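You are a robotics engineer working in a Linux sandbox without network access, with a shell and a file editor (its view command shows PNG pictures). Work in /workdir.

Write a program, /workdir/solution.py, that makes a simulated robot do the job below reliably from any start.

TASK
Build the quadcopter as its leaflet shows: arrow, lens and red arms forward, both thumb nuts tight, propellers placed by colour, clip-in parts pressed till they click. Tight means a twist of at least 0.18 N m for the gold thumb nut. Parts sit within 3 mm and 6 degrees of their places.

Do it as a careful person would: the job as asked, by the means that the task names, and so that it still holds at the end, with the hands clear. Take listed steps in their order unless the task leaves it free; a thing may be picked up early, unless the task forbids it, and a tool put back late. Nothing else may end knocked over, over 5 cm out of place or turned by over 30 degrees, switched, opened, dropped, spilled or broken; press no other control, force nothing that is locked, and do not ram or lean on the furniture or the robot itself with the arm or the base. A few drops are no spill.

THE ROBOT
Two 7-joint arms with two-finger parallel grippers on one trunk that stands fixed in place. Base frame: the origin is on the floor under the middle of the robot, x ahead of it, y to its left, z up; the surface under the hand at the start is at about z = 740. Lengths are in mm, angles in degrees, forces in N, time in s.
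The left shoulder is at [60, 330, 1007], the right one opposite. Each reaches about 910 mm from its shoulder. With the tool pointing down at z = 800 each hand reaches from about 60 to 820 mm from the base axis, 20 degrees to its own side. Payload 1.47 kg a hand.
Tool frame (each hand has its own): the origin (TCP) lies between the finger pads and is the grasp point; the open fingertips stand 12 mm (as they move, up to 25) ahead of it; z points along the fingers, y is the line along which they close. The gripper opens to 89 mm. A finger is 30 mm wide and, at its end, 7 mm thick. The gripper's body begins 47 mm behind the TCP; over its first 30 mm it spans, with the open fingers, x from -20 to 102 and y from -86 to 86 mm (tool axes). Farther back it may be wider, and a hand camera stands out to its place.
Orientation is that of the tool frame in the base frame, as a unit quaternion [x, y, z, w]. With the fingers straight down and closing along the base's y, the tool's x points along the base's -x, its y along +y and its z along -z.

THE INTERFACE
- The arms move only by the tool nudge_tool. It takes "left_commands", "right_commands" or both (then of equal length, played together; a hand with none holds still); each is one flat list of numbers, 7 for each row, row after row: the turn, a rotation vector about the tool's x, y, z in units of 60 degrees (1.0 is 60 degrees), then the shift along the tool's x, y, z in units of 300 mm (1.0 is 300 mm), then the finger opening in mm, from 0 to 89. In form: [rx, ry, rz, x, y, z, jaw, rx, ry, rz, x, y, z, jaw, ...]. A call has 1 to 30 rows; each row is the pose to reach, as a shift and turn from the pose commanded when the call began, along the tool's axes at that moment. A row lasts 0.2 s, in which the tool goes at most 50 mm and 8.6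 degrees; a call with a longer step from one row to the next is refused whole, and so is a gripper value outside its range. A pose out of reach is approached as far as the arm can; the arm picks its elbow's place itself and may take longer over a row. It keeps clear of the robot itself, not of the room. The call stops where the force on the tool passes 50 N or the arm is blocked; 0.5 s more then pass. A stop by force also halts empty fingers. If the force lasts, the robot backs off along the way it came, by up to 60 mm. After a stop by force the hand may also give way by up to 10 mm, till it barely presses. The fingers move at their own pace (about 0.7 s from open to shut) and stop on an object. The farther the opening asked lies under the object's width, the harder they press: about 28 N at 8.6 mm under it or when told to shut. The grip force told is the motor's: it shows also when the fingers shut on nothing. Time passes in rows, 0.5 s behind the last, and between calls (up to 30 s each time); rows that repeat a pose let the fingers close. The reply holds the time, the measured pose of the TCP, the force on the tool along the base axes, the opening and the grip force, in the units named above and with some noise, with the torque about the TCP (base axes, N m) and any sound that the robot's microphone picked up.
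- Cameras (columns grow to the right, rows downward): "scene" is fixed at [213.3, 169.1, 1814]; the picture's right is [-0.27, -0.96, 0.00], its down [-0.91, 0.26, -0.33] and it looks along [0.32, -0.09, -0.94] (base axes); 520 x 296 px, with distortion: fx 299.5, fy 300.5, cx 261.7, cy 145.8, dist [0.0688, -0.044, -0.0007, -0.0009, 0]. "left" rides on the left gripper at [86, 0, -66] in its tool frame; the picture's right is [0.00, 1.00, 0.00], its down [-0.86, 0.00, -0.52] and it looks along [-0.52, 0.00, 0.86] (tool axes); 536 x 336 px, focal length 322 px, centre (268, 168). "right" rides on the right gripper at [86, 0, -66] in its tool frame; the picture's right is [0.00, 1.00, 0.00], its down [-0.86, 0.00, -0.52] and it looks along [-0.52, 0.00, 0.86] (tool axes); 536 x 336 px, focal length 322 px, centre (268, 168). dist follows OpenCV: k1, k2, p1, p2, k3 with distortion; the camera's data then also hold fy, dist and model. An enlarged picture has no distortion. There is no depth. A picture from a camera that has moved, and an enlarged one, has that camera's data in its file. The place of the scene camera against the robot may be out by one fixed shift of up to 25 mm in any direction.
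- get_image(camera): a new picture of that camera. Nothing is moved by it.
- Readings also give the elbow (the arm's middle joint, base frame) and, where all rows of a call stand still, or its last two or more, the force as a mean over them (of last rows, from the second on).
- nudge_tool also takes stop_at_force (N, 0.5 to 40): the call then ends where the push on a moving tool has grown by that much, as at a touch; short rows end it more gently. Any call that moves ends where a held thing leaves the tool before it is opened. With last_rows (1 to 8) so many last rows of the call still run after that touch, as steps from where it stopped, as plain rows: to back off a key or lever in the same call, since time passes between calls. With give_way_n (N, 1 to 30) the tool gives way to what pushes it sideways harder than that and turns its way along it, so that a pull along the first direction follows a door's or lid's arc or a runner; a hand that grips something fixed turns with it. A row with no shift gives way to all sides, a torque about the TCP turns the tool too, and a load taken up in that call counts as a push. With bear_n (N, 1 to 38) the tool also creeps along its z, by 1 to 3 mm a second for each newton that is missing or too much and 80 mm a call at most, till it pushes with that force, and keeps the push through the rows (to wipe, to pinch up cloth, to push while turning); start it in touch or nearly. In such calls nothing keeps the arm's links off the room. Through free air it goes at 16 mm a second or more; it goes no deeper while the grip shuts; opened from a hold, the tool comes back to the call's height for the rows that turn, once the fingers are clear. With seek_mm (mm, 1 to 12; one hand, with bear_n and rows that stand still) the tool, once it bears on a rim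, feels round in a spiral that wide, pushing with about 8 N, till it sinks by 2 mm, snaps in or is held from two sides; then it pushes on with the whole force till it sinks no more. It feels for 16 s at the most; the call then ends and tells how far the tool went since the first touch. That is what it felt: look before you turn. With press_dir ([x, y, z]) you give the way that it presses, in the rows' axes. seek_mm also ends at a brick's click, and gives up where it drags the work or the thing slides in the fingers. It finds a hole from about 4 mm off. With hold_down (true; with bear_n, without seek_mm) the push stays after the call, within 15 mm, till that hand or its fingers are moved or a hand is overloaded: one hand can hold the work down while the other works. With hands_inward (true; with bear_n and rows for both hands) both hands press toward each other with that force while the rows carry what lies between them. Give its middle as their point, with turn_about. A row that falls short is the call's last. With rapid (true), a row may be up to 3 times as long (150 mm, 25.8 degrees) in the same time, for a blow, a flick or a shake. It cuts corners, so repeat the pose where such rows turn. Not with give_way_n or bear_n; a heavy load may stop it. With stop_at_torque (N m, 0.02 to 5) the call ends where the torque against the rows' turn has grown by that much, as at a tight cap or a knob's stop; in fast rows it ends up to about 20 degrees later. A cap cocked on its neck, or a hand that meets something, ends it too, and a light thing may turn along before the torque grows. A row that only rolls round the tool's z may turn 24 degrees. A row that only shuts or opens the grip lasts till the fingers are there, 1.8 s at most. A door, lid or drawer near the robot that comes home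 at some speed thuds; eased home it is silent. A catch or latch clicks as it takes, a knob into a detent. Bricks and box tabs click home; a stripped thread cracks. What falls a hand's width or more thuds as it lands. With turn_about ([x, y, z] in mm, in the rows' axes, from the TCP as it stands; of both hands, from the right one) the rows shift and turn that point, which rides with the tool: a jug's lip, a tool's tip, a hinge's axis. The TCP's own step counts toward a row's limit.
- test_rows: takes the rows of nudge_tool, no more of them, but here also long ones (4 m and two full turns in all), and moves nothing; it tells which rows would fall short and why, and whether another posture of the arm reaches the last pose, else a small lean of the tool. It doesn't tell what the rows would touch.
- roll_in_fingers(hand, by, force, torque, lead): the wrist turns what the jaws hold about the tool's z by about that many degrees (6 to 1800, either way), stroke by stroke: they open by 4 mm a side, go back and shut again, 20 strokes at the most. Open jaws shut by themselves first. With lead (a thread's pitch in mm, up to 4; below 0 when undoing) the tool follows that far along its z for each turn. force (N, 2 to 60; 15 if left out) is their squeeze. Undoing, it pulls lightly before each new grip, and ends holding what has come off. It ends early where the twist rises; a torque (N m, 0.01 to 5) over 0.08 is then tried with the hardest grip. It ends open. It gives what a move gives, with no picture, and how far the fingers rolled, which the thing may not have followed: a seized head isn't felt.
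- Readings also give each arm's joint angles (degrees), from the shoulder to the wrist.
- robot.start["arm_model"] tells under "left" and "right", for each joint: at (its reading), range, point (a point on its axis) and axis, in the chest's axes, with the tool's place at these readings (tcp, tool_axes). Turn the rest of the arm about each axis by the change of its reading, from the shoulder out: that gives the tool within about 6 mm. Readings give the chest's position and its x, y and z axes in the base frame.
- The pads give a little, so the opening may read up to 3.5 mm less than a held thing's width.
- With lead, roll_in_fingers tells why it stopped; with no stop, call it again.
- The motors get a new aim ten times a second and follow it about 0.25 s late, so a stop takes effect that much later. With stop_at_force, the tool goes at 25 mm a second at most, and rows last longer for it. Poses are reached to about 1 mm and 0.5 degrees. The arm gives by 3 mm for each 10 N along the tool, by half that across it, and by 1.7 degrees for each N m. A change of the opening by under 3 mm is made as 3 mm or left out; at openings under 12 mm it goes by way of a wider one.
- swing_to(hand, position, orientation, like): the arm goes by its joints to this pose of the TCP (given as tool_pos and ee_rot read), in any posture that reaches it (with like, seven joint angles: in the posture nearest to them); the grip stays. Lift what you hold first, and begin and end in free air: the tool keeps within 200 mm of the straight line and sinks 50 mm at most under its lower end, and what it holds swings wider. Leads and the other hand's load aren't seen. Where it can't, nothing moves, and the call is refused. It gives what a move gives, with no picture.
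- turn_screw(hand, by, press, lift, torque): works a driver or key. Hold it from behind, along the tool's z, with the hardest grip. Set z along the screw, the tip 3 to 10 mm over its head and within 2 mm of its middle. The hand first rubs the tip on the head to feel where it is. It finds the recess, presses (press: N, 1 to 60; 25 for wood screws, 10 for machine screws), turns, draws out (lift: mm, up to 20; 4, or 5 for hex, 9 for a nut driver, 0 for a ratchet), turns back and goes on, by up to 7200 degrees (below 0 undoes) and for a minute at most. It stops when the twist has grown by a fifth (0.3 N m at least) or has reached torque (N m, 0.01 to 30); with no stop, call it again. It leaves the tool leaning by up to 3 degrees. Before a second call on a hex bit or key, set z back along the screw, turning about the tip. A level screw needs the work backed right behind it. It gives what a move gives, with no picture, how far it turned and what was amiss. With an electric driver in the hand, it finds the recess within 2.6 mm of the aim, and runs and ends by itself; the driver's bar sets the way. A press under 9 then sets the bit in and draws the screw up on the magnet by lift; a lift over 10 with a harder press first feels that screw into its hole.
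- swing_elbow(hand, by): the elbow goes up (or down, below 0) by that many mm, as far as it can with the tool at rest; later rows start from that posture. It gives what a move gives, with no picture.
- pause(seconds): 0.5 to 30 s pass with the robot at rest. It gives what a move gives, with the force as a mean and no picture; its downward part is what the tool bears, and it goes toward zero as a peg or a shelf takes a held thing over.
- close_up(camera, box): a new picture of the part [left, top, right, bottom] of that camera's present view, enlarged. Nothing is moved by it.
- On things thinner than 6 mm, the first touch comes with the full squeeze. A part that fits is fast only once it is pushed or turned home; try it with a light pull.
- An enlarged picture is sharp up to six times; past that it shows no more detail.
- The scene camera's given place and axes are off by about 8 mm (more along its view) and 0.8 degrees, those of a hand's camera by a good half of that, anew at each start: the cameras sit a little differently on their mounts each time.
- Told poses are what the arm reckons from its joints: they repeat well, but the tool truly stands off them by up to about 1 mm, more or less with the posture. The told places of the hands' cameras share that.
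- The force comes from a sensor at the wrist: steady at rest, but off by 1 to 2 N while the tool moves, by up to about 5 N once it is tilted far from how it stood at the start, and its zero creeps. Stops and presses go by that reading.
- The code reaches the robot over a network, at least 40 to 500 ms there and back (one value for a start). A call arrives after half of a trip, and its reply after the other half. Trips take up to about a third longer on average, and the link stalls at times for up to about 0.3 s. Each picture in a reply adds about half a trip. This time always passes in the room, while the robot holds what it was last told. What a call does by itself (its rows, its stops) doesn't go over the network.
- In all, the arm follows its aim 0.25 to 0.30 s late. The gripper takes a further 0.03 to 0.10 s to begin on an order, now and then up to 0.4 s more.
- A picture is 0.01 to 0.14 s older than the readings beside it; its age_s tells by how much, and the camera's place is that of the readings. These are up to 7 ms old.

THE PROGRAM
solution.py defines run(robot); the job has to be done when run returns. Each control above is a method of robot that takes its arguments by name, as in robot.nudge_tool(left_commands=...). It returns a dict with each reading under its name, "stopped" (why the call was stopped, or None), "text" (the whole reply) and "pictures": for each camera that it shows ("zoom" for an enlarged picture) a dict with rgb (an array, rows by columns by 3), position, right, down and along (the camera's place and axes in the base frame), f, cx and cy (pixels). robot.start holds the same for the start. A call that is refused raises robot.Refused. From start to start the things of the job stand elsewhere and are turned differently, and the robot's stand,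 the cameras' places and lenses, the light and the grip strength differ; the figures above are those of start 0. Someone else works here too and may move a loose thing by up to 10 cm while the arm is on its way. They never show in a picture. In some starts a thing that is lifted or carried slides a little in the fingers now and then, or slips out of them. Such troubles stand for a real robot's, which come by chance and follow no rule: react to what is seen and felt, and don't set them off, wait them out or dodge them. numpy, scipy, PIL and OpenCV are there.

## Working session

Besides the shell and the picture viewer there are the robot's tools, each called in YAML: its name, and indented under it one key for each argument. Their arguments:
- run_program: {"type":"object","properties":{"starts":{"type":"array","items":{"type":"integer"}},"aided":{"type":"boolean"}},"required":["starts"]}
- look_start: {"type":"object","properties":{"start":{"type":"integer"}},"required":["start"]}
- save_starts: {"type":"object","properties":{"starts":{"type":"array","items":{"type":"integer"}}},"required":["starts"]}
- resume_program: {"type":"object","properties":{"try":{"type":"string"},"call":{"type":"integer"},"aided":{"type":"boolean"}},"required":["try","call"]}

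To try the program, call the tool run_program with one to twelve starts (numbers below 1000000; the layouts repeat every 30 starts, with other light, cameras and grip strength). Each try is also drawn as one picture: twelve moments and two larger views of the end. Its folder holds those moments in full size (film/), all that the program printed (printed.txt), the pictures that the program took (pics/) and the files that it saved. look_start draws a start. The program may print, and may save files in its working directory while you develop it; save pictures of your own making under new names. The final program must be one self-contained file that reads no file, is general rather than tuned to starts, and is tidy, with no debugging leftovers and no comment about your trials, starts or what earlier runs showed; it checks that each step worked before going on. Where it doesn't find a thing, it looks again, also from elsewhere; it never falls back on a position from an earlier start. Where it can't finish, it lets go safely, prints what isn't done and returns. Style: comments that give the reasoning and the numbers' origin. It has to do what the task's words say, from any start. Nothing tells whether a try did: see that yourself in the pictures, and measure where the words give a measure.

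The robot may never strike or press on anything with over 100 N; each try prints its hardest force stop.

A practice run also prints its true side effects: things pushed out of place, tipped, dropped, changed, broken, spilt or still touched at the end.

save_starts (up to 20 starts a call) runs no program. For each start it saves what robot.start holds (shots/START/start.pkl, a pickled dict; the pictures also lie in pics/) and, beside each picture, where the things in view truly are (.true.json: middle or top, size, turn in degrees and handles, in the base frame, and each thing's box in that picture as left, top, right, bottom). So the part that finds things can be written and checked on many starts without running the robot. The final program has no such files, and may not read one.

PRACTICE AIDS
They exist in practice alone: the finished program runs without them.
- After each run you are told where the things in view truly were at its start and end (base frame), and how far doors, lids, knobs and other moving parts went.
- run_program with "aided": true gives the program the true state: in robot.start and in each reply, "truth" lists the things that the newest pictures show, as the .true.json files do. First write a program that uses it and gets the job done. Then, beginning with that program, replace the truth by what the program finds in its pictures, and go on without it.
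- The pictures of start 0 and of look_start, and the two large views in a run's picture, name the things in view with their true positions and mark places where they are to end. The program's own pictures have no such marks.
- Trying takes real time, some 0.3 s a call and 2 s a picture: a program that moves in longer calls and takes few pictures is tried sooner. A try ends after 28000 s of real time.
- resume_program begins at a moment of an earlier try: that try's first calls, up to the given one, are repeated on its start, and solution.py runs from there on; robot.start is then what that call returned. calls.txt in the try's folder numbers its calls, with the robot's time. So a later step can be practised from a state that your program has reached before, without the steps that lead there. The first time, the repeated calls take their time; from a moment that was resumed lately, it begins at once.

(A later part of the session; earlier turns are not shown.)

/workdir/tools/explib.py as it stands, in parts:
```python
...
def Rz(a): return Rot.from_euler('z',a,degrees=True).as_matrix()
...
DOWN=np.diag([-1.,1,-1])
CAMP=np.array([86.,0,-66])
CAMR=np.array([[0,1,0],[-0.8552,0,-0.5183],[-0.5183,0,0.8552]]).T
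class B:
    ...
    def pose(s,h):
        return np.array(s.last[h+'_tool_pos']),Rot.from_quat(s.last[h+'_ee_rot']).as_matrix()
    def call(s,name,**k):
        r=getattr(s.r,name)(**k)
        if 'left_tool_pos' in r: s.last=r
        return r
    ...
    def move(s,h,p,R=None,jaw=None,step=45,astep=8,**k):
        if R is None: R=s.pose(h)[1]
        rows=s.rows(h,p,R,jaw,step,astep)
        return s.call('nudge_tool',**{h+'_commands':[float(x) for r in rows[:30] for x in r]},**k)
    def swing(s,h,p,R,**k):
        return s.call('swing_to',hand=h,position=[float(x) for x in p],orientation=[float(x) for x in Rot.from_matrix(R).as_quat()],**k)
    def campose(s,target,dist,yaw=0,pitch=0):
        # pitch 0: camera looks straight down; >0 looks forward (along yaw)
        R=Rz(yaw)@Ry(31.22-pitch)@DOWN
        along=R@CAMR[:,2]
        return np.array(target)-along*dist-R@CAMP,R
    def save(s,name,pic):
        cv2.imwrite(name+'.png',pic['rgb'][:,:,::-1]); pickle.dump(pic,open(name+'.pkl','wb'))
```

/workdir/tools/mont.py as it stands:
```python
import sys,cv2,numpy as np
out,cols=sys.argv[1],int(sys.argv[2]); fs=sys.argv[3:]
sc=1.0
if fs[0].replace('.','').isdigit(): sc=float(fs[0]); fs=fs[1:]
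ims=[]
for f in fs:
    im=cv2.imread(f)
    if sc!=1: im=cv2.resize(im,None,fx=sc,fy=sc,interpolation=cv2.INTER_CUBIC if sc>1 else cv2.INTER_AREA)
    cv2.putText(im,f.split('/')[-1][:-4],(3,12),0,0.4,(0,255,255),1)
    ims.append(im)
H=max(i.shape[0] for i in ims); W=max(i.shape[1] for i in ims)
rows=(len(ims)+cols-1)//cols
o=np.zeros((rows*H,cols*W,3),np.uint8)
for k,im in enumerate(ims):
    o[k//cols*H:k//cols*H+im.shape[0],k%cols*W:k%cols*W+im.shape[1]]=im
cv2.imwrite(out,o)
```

View /workdir/view/m.png

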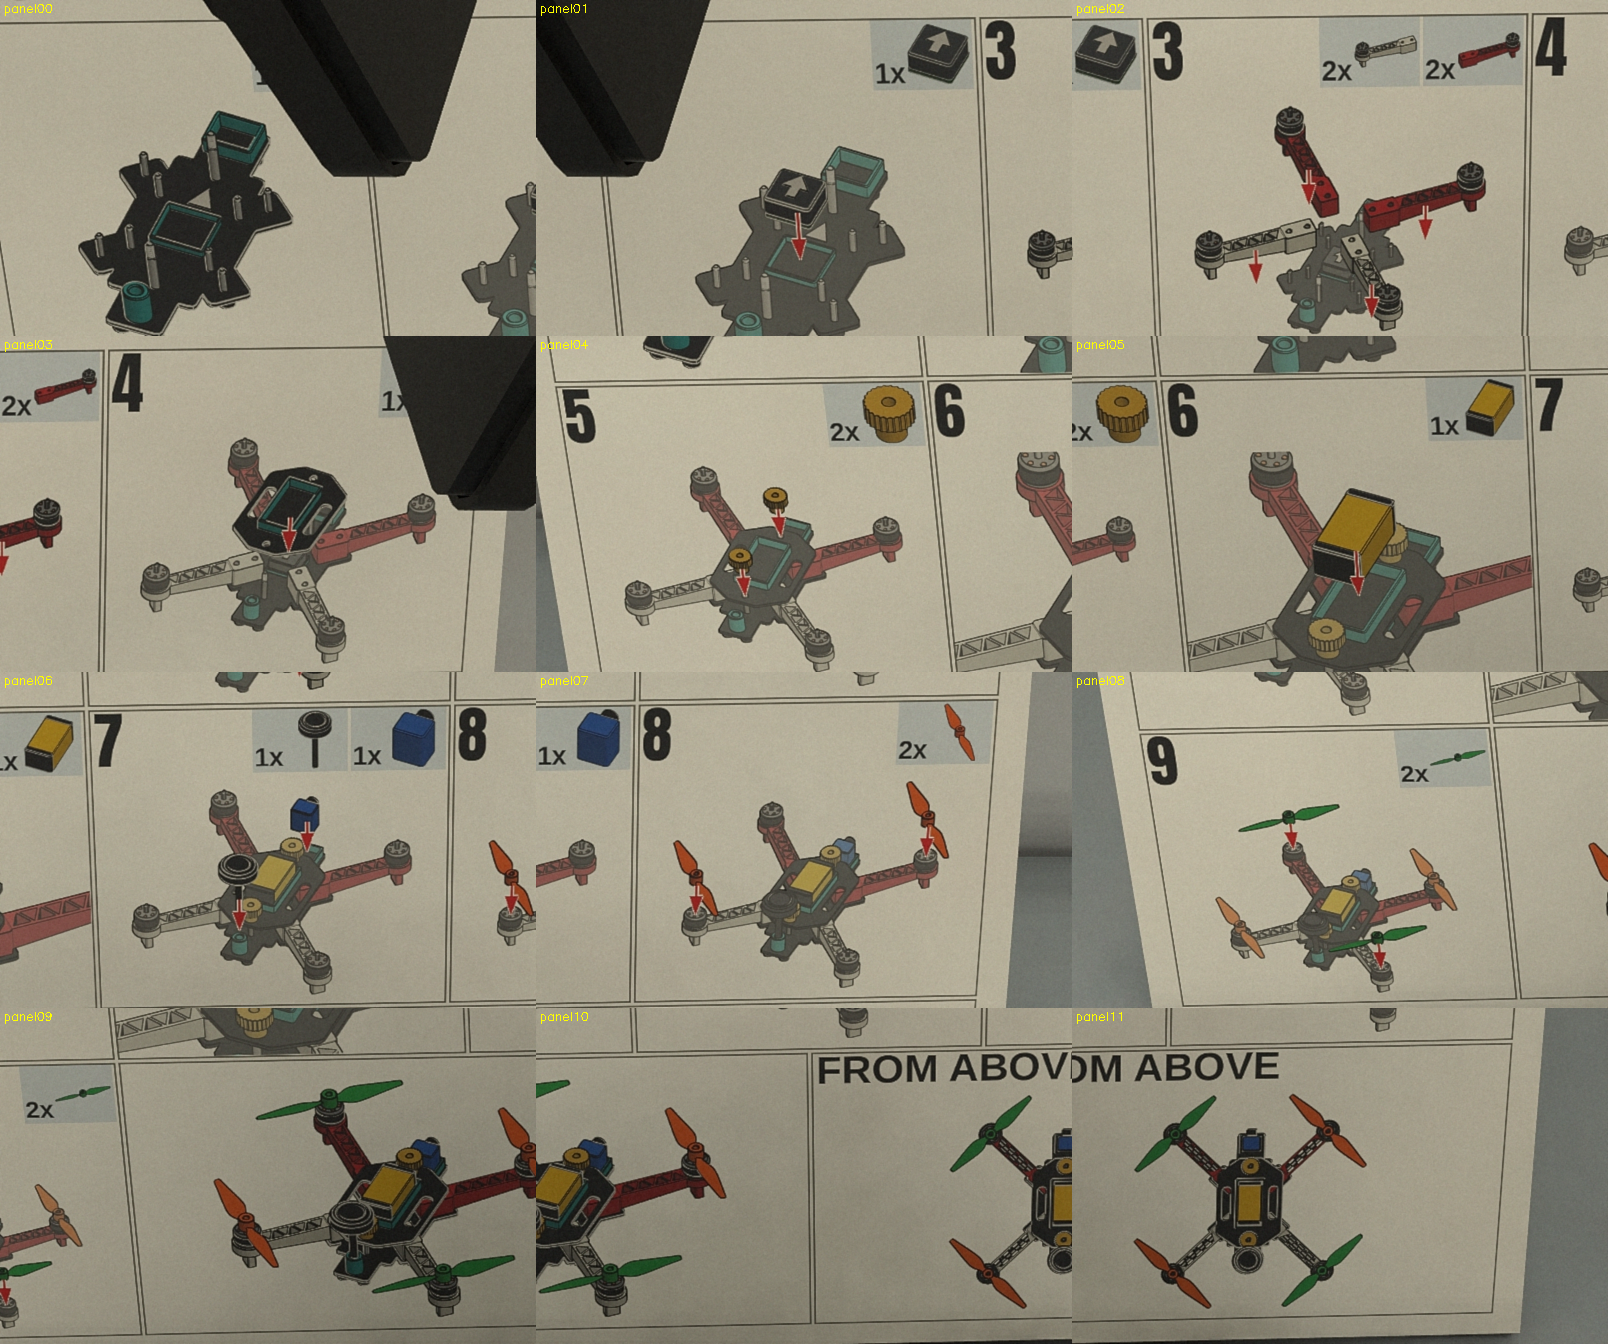

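View /workdir/view/m2.png

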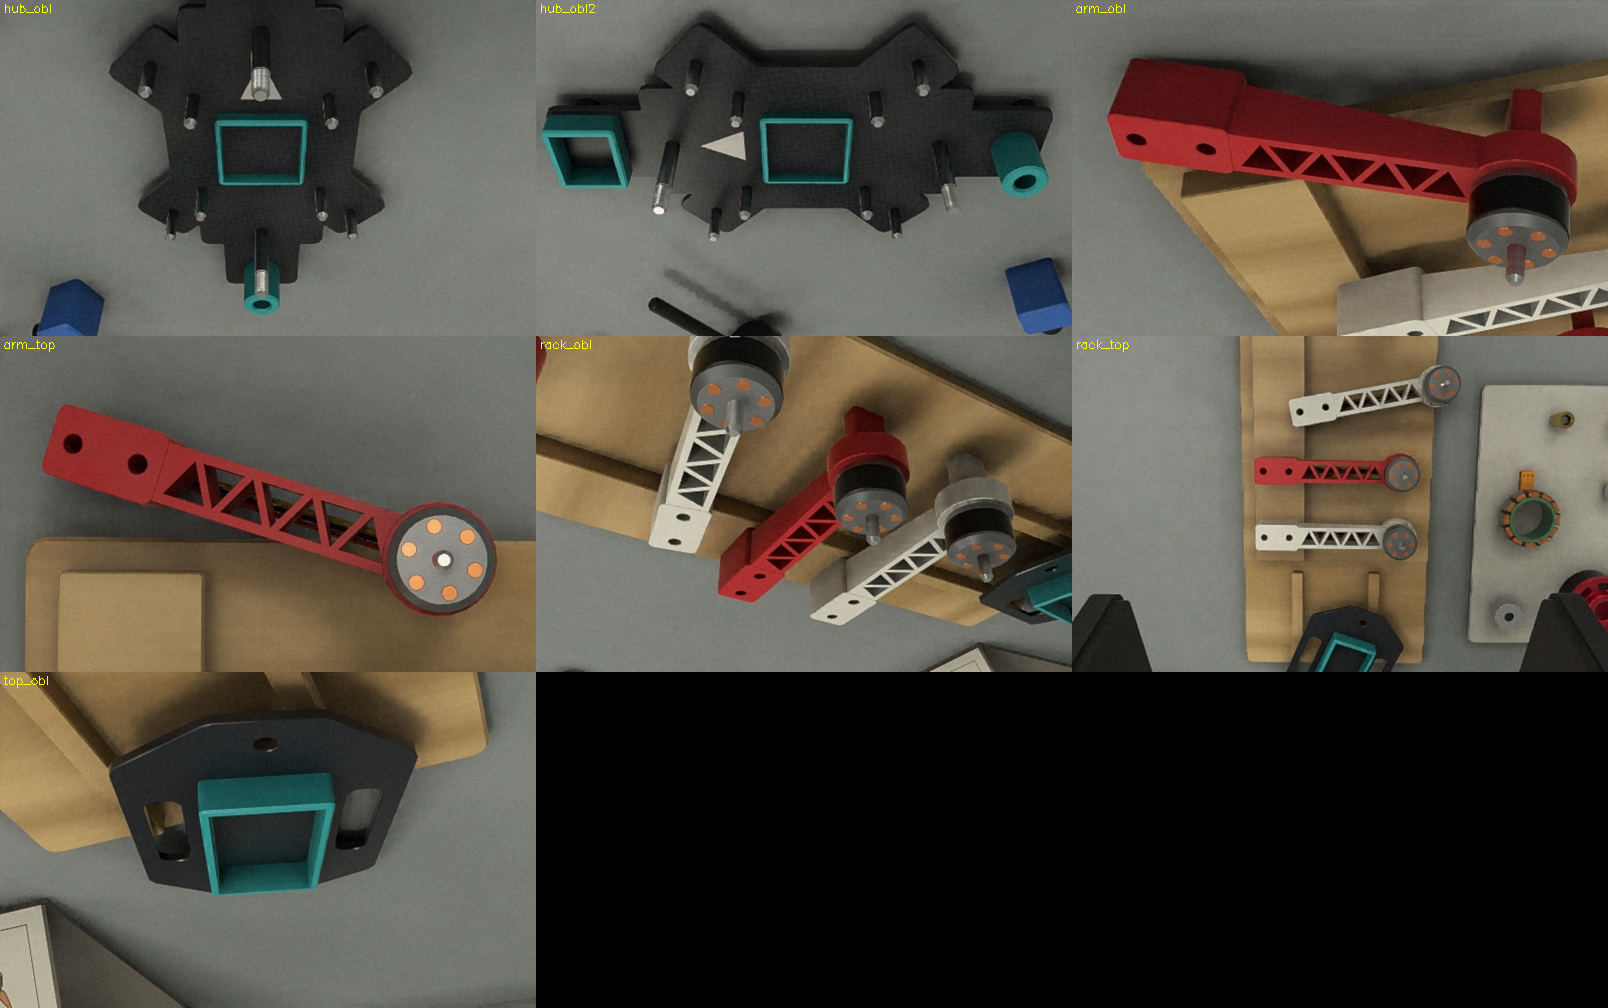

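```bash
cd /workdir; cat >> tools/explib.py <<'E'
def proj(pic,P):
    d=np.array(P)-pic['position']; z=d@pic['along']
    return pic['cx']+pic['f']*(d@pic['right'])/z, pic['cy']+pic['f']*(d@pic['down'])/z
def shot(b,h,name,P,half):
    p,R=b.pose(h); C=R@CAMR; pos=p+R@CAMP
    pic=dict(position=pos,right=C[:,0],down=C[:,1],along=C[:,2],f=321.7,cx=268,cy=168)
    u,v=proj(pic,P); z=(np.array(P)-pos)@C[:,2]
    hh=max(28,half*321.7/z); hw=hh*536/336
    hh=min(hh,168);hw=min(hw,268)
    u=min(max(u,hw),536-hw); v=min(max(v,hh),336-hh)
    r=b.call('close_up',camera=h,box=[int(u-hw),int(v-hh),int(u+hw),int(v+hh)])
    pic=dict(r['pictures']['zoom']); pic['tool']=b.pose(h); pic['hand']=h; pic['joints']=b.last[h+'_joint angles']; pic['opening']=b.last[h+'_opening']
    b.save(name,pic)
def look(b,h,name,P,half,dist,yaw,pitch):
    p,R=b.campose(P,dist,yaw,pitch)
    try:
        if b.pose(h)[0][2]<940:
            q,Q=b.pose(h); b.move(h,q+[0,0,950-q[2]])
        r=b.swing(h,p+[0,0,max(0,950-p[2])],R)
        if p[2]<950: r=b.move(h,p,R)
    except Exception as e:
        print(name,'refused',e); return
    b.call('pause',seconds=0.5)
    shot(b,h,name,P,half)
def things(robot):
    T={}
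    for t in robot.start['truth']: T.setdefault(t['name'],[]).append(t)
    return T
E
cat > tools/e3.py <<'E'
def run(robot):
    b=B(robot); T=things(robot)
    hub=T['quadcopter hub plate'][0]['centre']
    k=0
    for yaw,pitch in((16,35),(-74,35),(-164,0),(-164,25),(-120,15),(106,25),(60,35),(16,65),(-74,65)):
        look(b,'left','Lhub%d'%k,hub,80,270,yaw,pitch); k+=1
    a=T['red motor arm'][1]['centre']; k=0
    for yaw,pitch in((0,20),(0,60),(180,0),(180,40),(-90,30),(90,30)):
        look(b,'left','Larm%d'%k,a,52,250,yaw,pitch); k+=1
    a=T['top plate'][0]['centre']; k=0
    for yaw,pitch in((180,0),(180,20),(-90,30),(90,30),(0,45),(-110,10)):
        look(b,'left','Ltop%d'%k,a,68,270,yaw,pitch); k+=1
    b.swing('left',[300,400,1050],DOWN@Rz(90))
    k=0
    for yaw,pitch in((16,35),(106,25),(-164,0),(-164,20),(-74,25),(60,35)):
        look(b,'right','Rhub%d'%k,hub,80,270,yaw,pitch); k+=1
    for nm,t,half in(('fc',T['flight controller'][0],25),('cam',T['nose camera'][0],28),('mast',T['gps mast'][0],45),('prop',T['green push-on propeller'][0],52),('nut',T['gold thumb nut'][0],22),('nutu',T['gold thumb nut'][1],22),('bat',T['clip-in battery'][0],40)):
        k=0
        for yaw,pitch in((180,-5),(90,35),(0,55),(-70,45)):
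            look(b,'right','R%s%d'%(nm,k),t['centre'],half,240,yaw,pitch); k+=1
E
cat tools/explib.py tools/e3.py > solution.py
```

```text
(no output)
```

run_program:
  starts: [0]
  aided: true

```text
start 0: the program ran to its end; ended at 351 s after 247 calls; force stops 0; side effects: none; picture: runs/006_start0/film.png
truly, at the start (base frame, mm): quadcopter hub plate middle [592.0, 53.0, 764.0], turned 106.0 degrees; red motor arm middle [417.0, 415.0, 771.0], turned 73.0 degrees; red motor arm middle [570.0, 424.0, 779.0], turned 90.0 degrees; white motor arm middle [511.0, 454.0, 779.0], turned 101.0 degrees; white motor arm middle [626.0, 424.0, 779.0], turned 90.0 degrees; top plate middle [759.0, 428.0, 761.0], turned 69.0 degrees; orange push-on propeller middle [508.0, -224.0, 756.0], turned 172.0 degrees; green push-on propeller middle [615.0, -264.0, 761.0], turned -8.0 degrees; orange push-on propeller middle [665.0, -271.0, 761.0], turned -8.0 degrees; green push-on propeller middle [566.0, -257.0, 761.0], turned -8.0 degrees; flight controller middle [408.0, -247.0, 748.0], turned 96.0 degrees; gold thumb nut middle [722.0, -263.0, 759.0], turned 96.0 degrees; gold thumb nut middle [751.0, -425.0, 751.0], turned 124.0 degrees; clip-in battery middle [830.0, -233.0, 760.0], turned -92.0 degrees; nose camera middle [748.0, -17.0, 755.0], turned -136.0 degrees; gps mast middle [581.0, -90.0, 762.0], turned 146.0 degrees
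truly, at the end (base frame, mm): quadcopter hub plate middle [592.0, 53.0, 764.0], turned 106.0 degrees; red motor arm middle [417.0, 415.0, 771.0], turned 73.0 degrees; red motor arm middle [570.0, 424.0, 779.0], turned 90.0 degrees; white motor arm middle [511.0, 454.0, 779.0], turned 101.0 degrees; white motor arm middle [626.0, 424.0, 779.0], turned 90.0 degrees; top plate middle [759.0, 428.0, 761.0], turned 69.0 degrees; orange push-on propeller middle [508.0, -224.0, 756.0], turned 172.0 degrees; green push-on propeller middle [615.0, -264.0, 761.0], turned -8.0 degrees; orange push-on propeller middle [665.0, -271.0, 761.0], turned -8.0 degrees; green push-on propeller middle [566.0, -257.0, 761.0], turned -8.0 degrees; gold thumb nut middle [722.0, -263.0, 759.0], turned 96.0 degrees; gold thumb nut middle [751.0, -425.0, 751.0], turned 124.0 degrees; clip-in battery middle [830.0, -233.0, 760.0], turned -92.0 degrees; nose camera middle [748.0, -17.0, 755.0], turned -136.0 degrees; gps mast middle [581.0, -90.0, 762.0], turned 146.0 degrees; propeller board middle [655.0, -269.0, 754.0], turned -98.0 degrees
Ltop2 refused it found no way there; nothing moved
Ltop3 refused it found no way there; nothing moved
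Rcam1 refused it found no way there; nothing moved
Rcam3 refused it found no way there; nothing moved
Rnutu1 refused it found no way there; nothing moved
Rbat1 refused it found no way there; nothing moved
Rbat3 refused it found no way there; nothing moved
```

```bash
cd /workdir; d=$(ls -d runs/* | tail -1); echo $d; python3 tools/mont.py view/m.png 4 0.75 $d/R{fc,cam,mast,prop,nut,nutu,bat}?.png
```

```text
runs/006_start0
```

View /workdir/view/m.png

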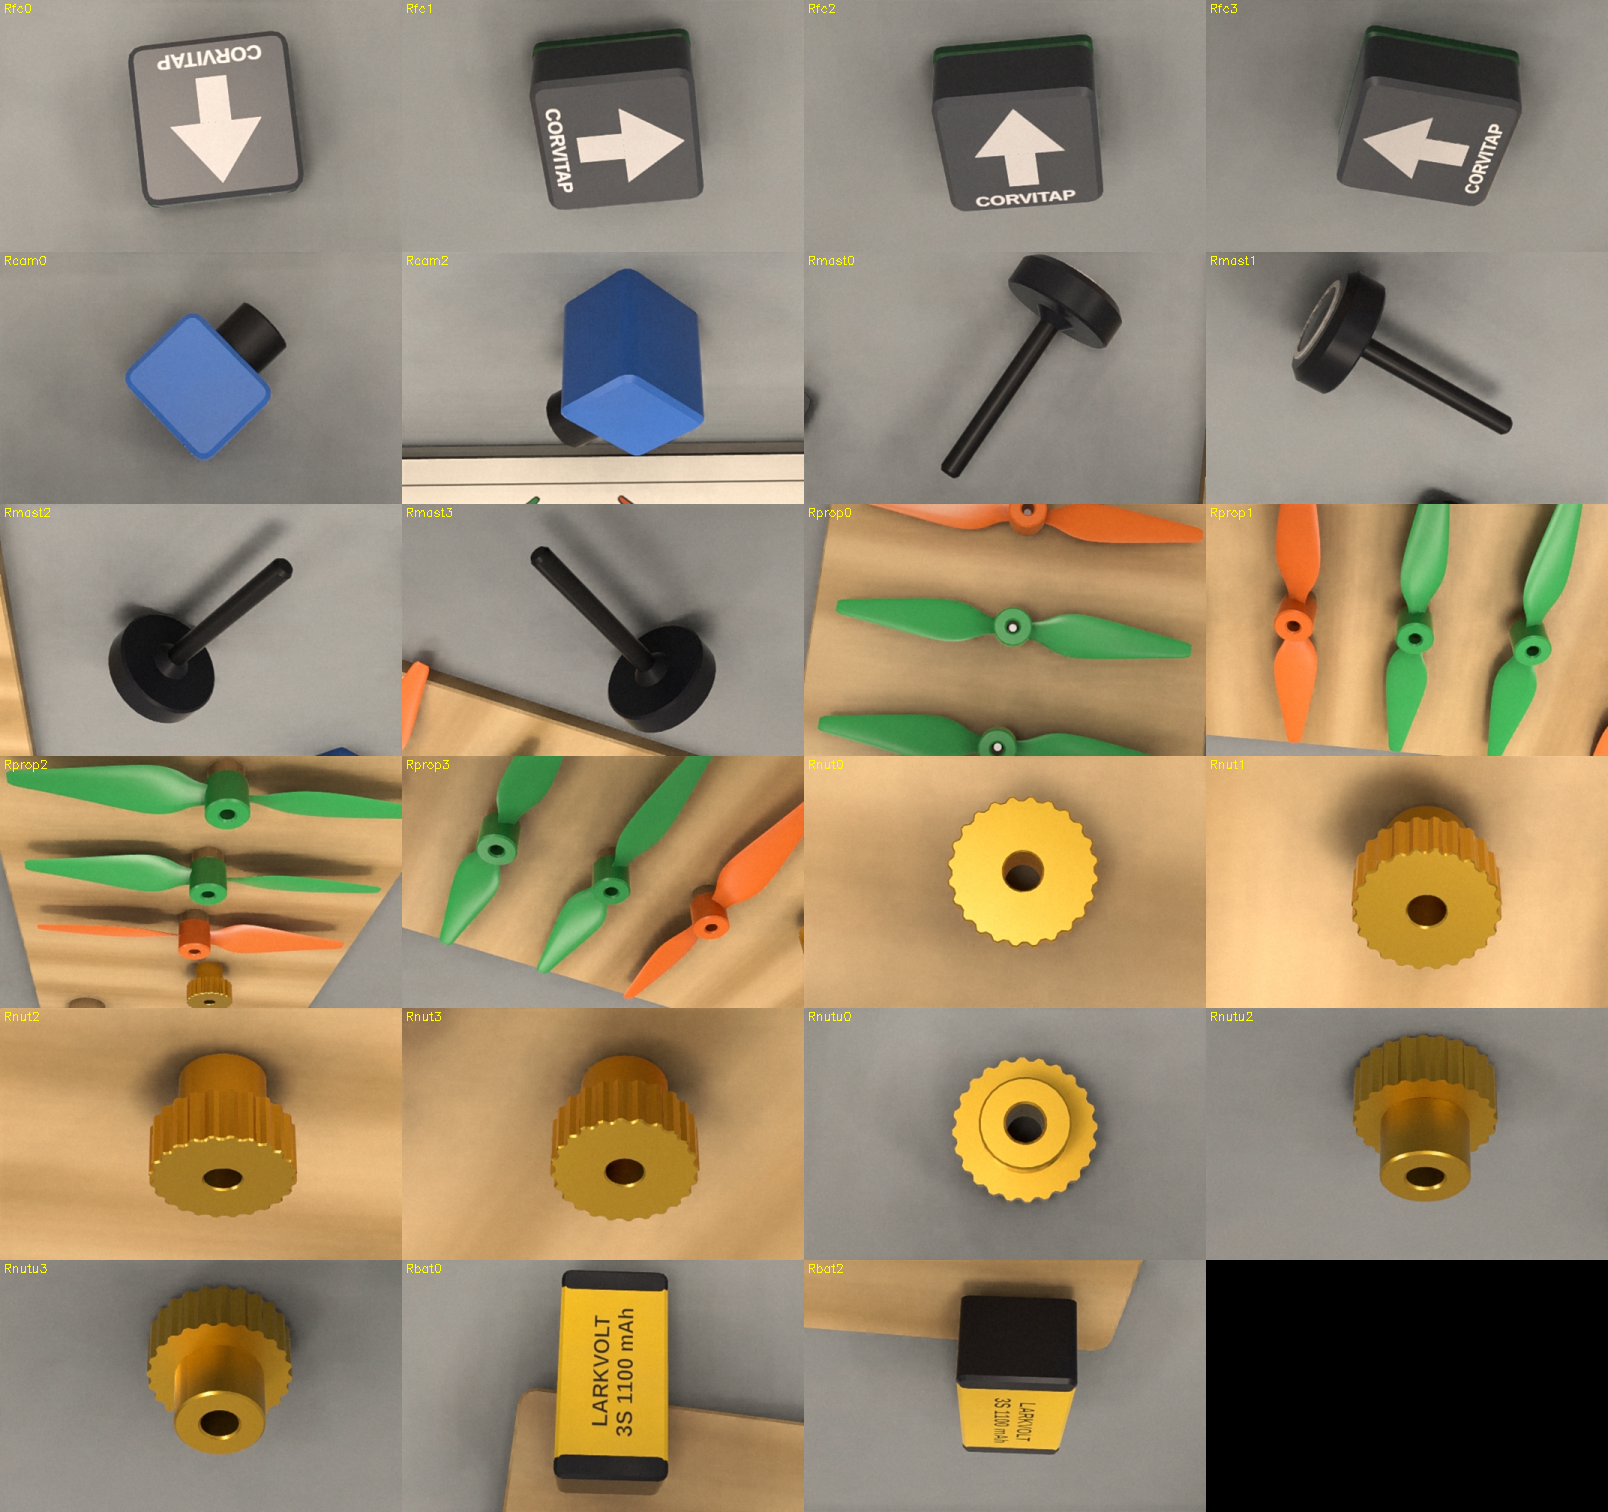

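```bash
cd /workdir; d=runs/006_start0; python3 tools/mont.py view/m.png 4 0.75 $d/Lhub?.png $d/Larm?.png $d/Ltop?.png $d/Rhub?.png; cat $d/calls.txt | head -30
```

```text
1 2.3 s swing_to
2 4.1 s nudge_tool
3 5.4 s pause
4 5.6 s close_up
5 6.8 s nudge_tool
6 12.6 s swing_to
7 13.6 s nudge_tool
8 14.8 s pause
9 15.1 s close_up
10 17.1 s nudge_tool
11 18.9 s swing_to
12 20.0 s nudge_tool
13 21.2 s pause
14 21.5 s close_up
15 22.8 s nudge_tool
16 24.5 s swing_to
17 25.5 s nudge_tool
18 26.8 s pause
19 27.0 s close_up
20 29.0 s nudge_tool
21 30.9 s swing_to
22 31.9 s nudge_tool
23 33.1 s pause
24 33.4 s close_up
25 34.7 s nudge_tool
26 38.3 s swing_to
27 39.3 s nudge_tool
28 40.5 s pause
29 40.8 s close_up
30 42.0 s nudge_tool
```

View /workdir/view/m.png

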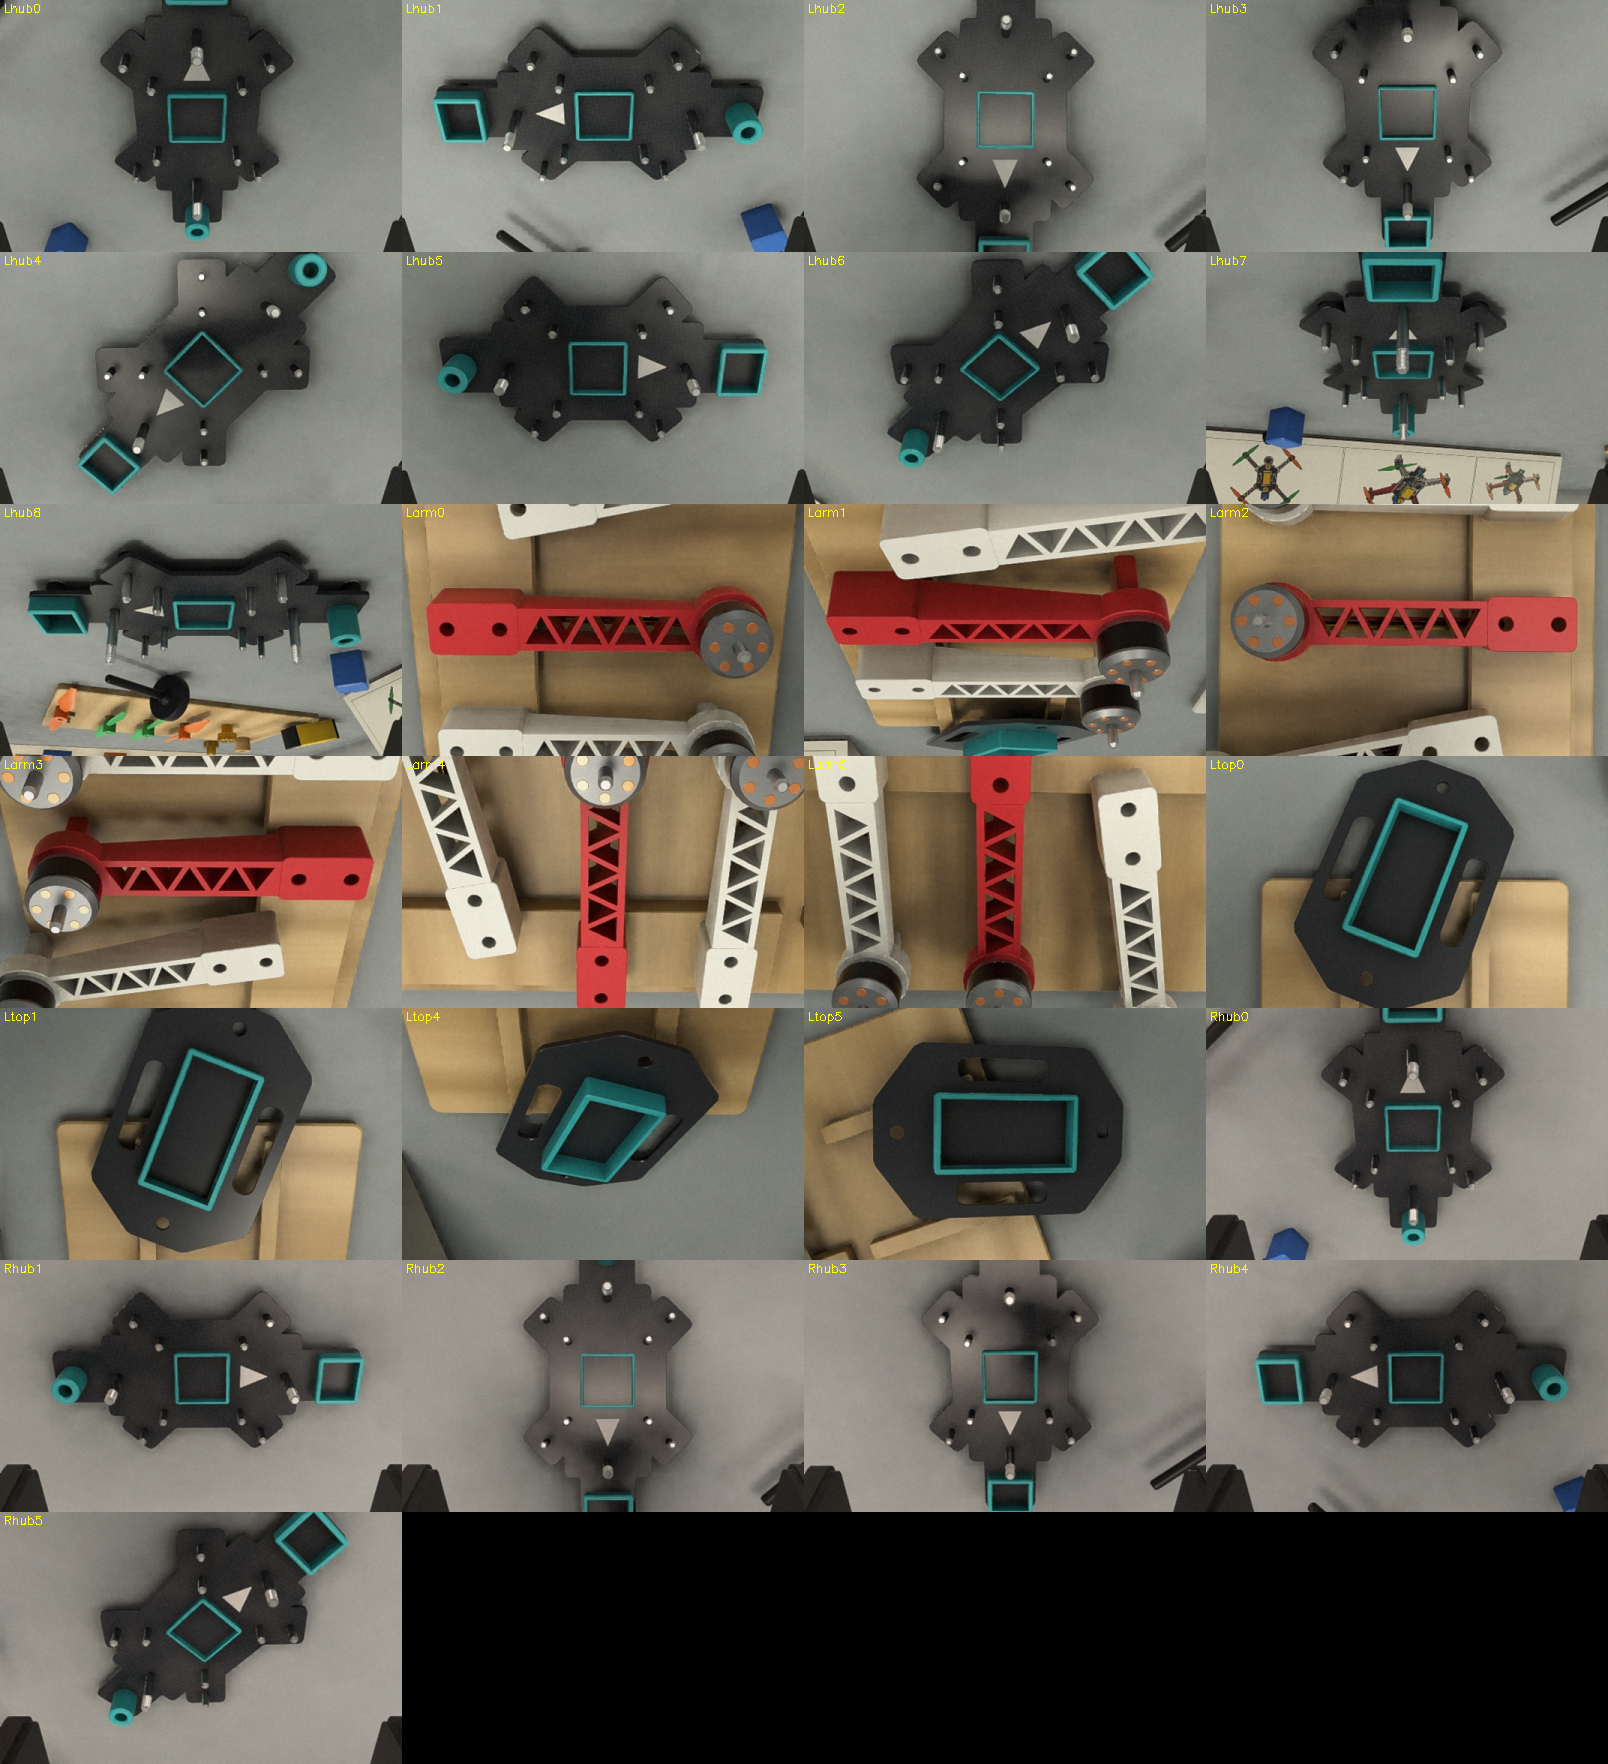

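```bash
cd /workdir; cat > tools/e4.py <<'E'
def both(b,tg):
    rows={}
    for h,(p,R,turn) in tg.items():
        p0,R0=b.pose(h)
        n=26 if turn else 9
        out=[]
        for i in range(1,n+1):
            s=i/n
            Ri=Rz(turn*s)@R0@Rot.from_rotvec(s*Rot.from_matrix((Rz(turn)@R0).T@R).as_rotvec()).as_matrix()
            out+=list(Rot.from_matrix(R0.T@Ri).as_rotvec(degrees=True)/60)+list(R0.T@(p-p0)*s/300)+[89]
        rows[h+'_commands']=[float(x) for x in out]
    return b.call('nudge_tool',**rows)
def run(robot):
    b=B(robot)
    t0=time.time()
    for k,(x,y) in enumerate(((440,330),(740,330))):
        tg={}
        for h,s in(('left',1),('right',-1)):
            p,R=b.campose([x,y*s,740],450,180,0)
            tg[h]=(p,R,0 if k else (170 if b.last[h+'_joint angles'][6]*s<0 else -170))
        r=both(b,tg)
        print(r['stopped'],r['time'],time.time()-t0,r['left_joint angles'],r['right_joint angles'])
        for h in('left','right'):
            pic=dict(b.call('get_image',camera=h)['pictures'][h]); pic['tool']=b.pose(h); pic['hand']=h
            b.save('sv_%s%d'%(h,k),pic)
        print(time.time()-t0)
    print(t0,time.time())
E
cat tools/explib.py tools/e4.py > solution.py
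```

```text
(no output)
```

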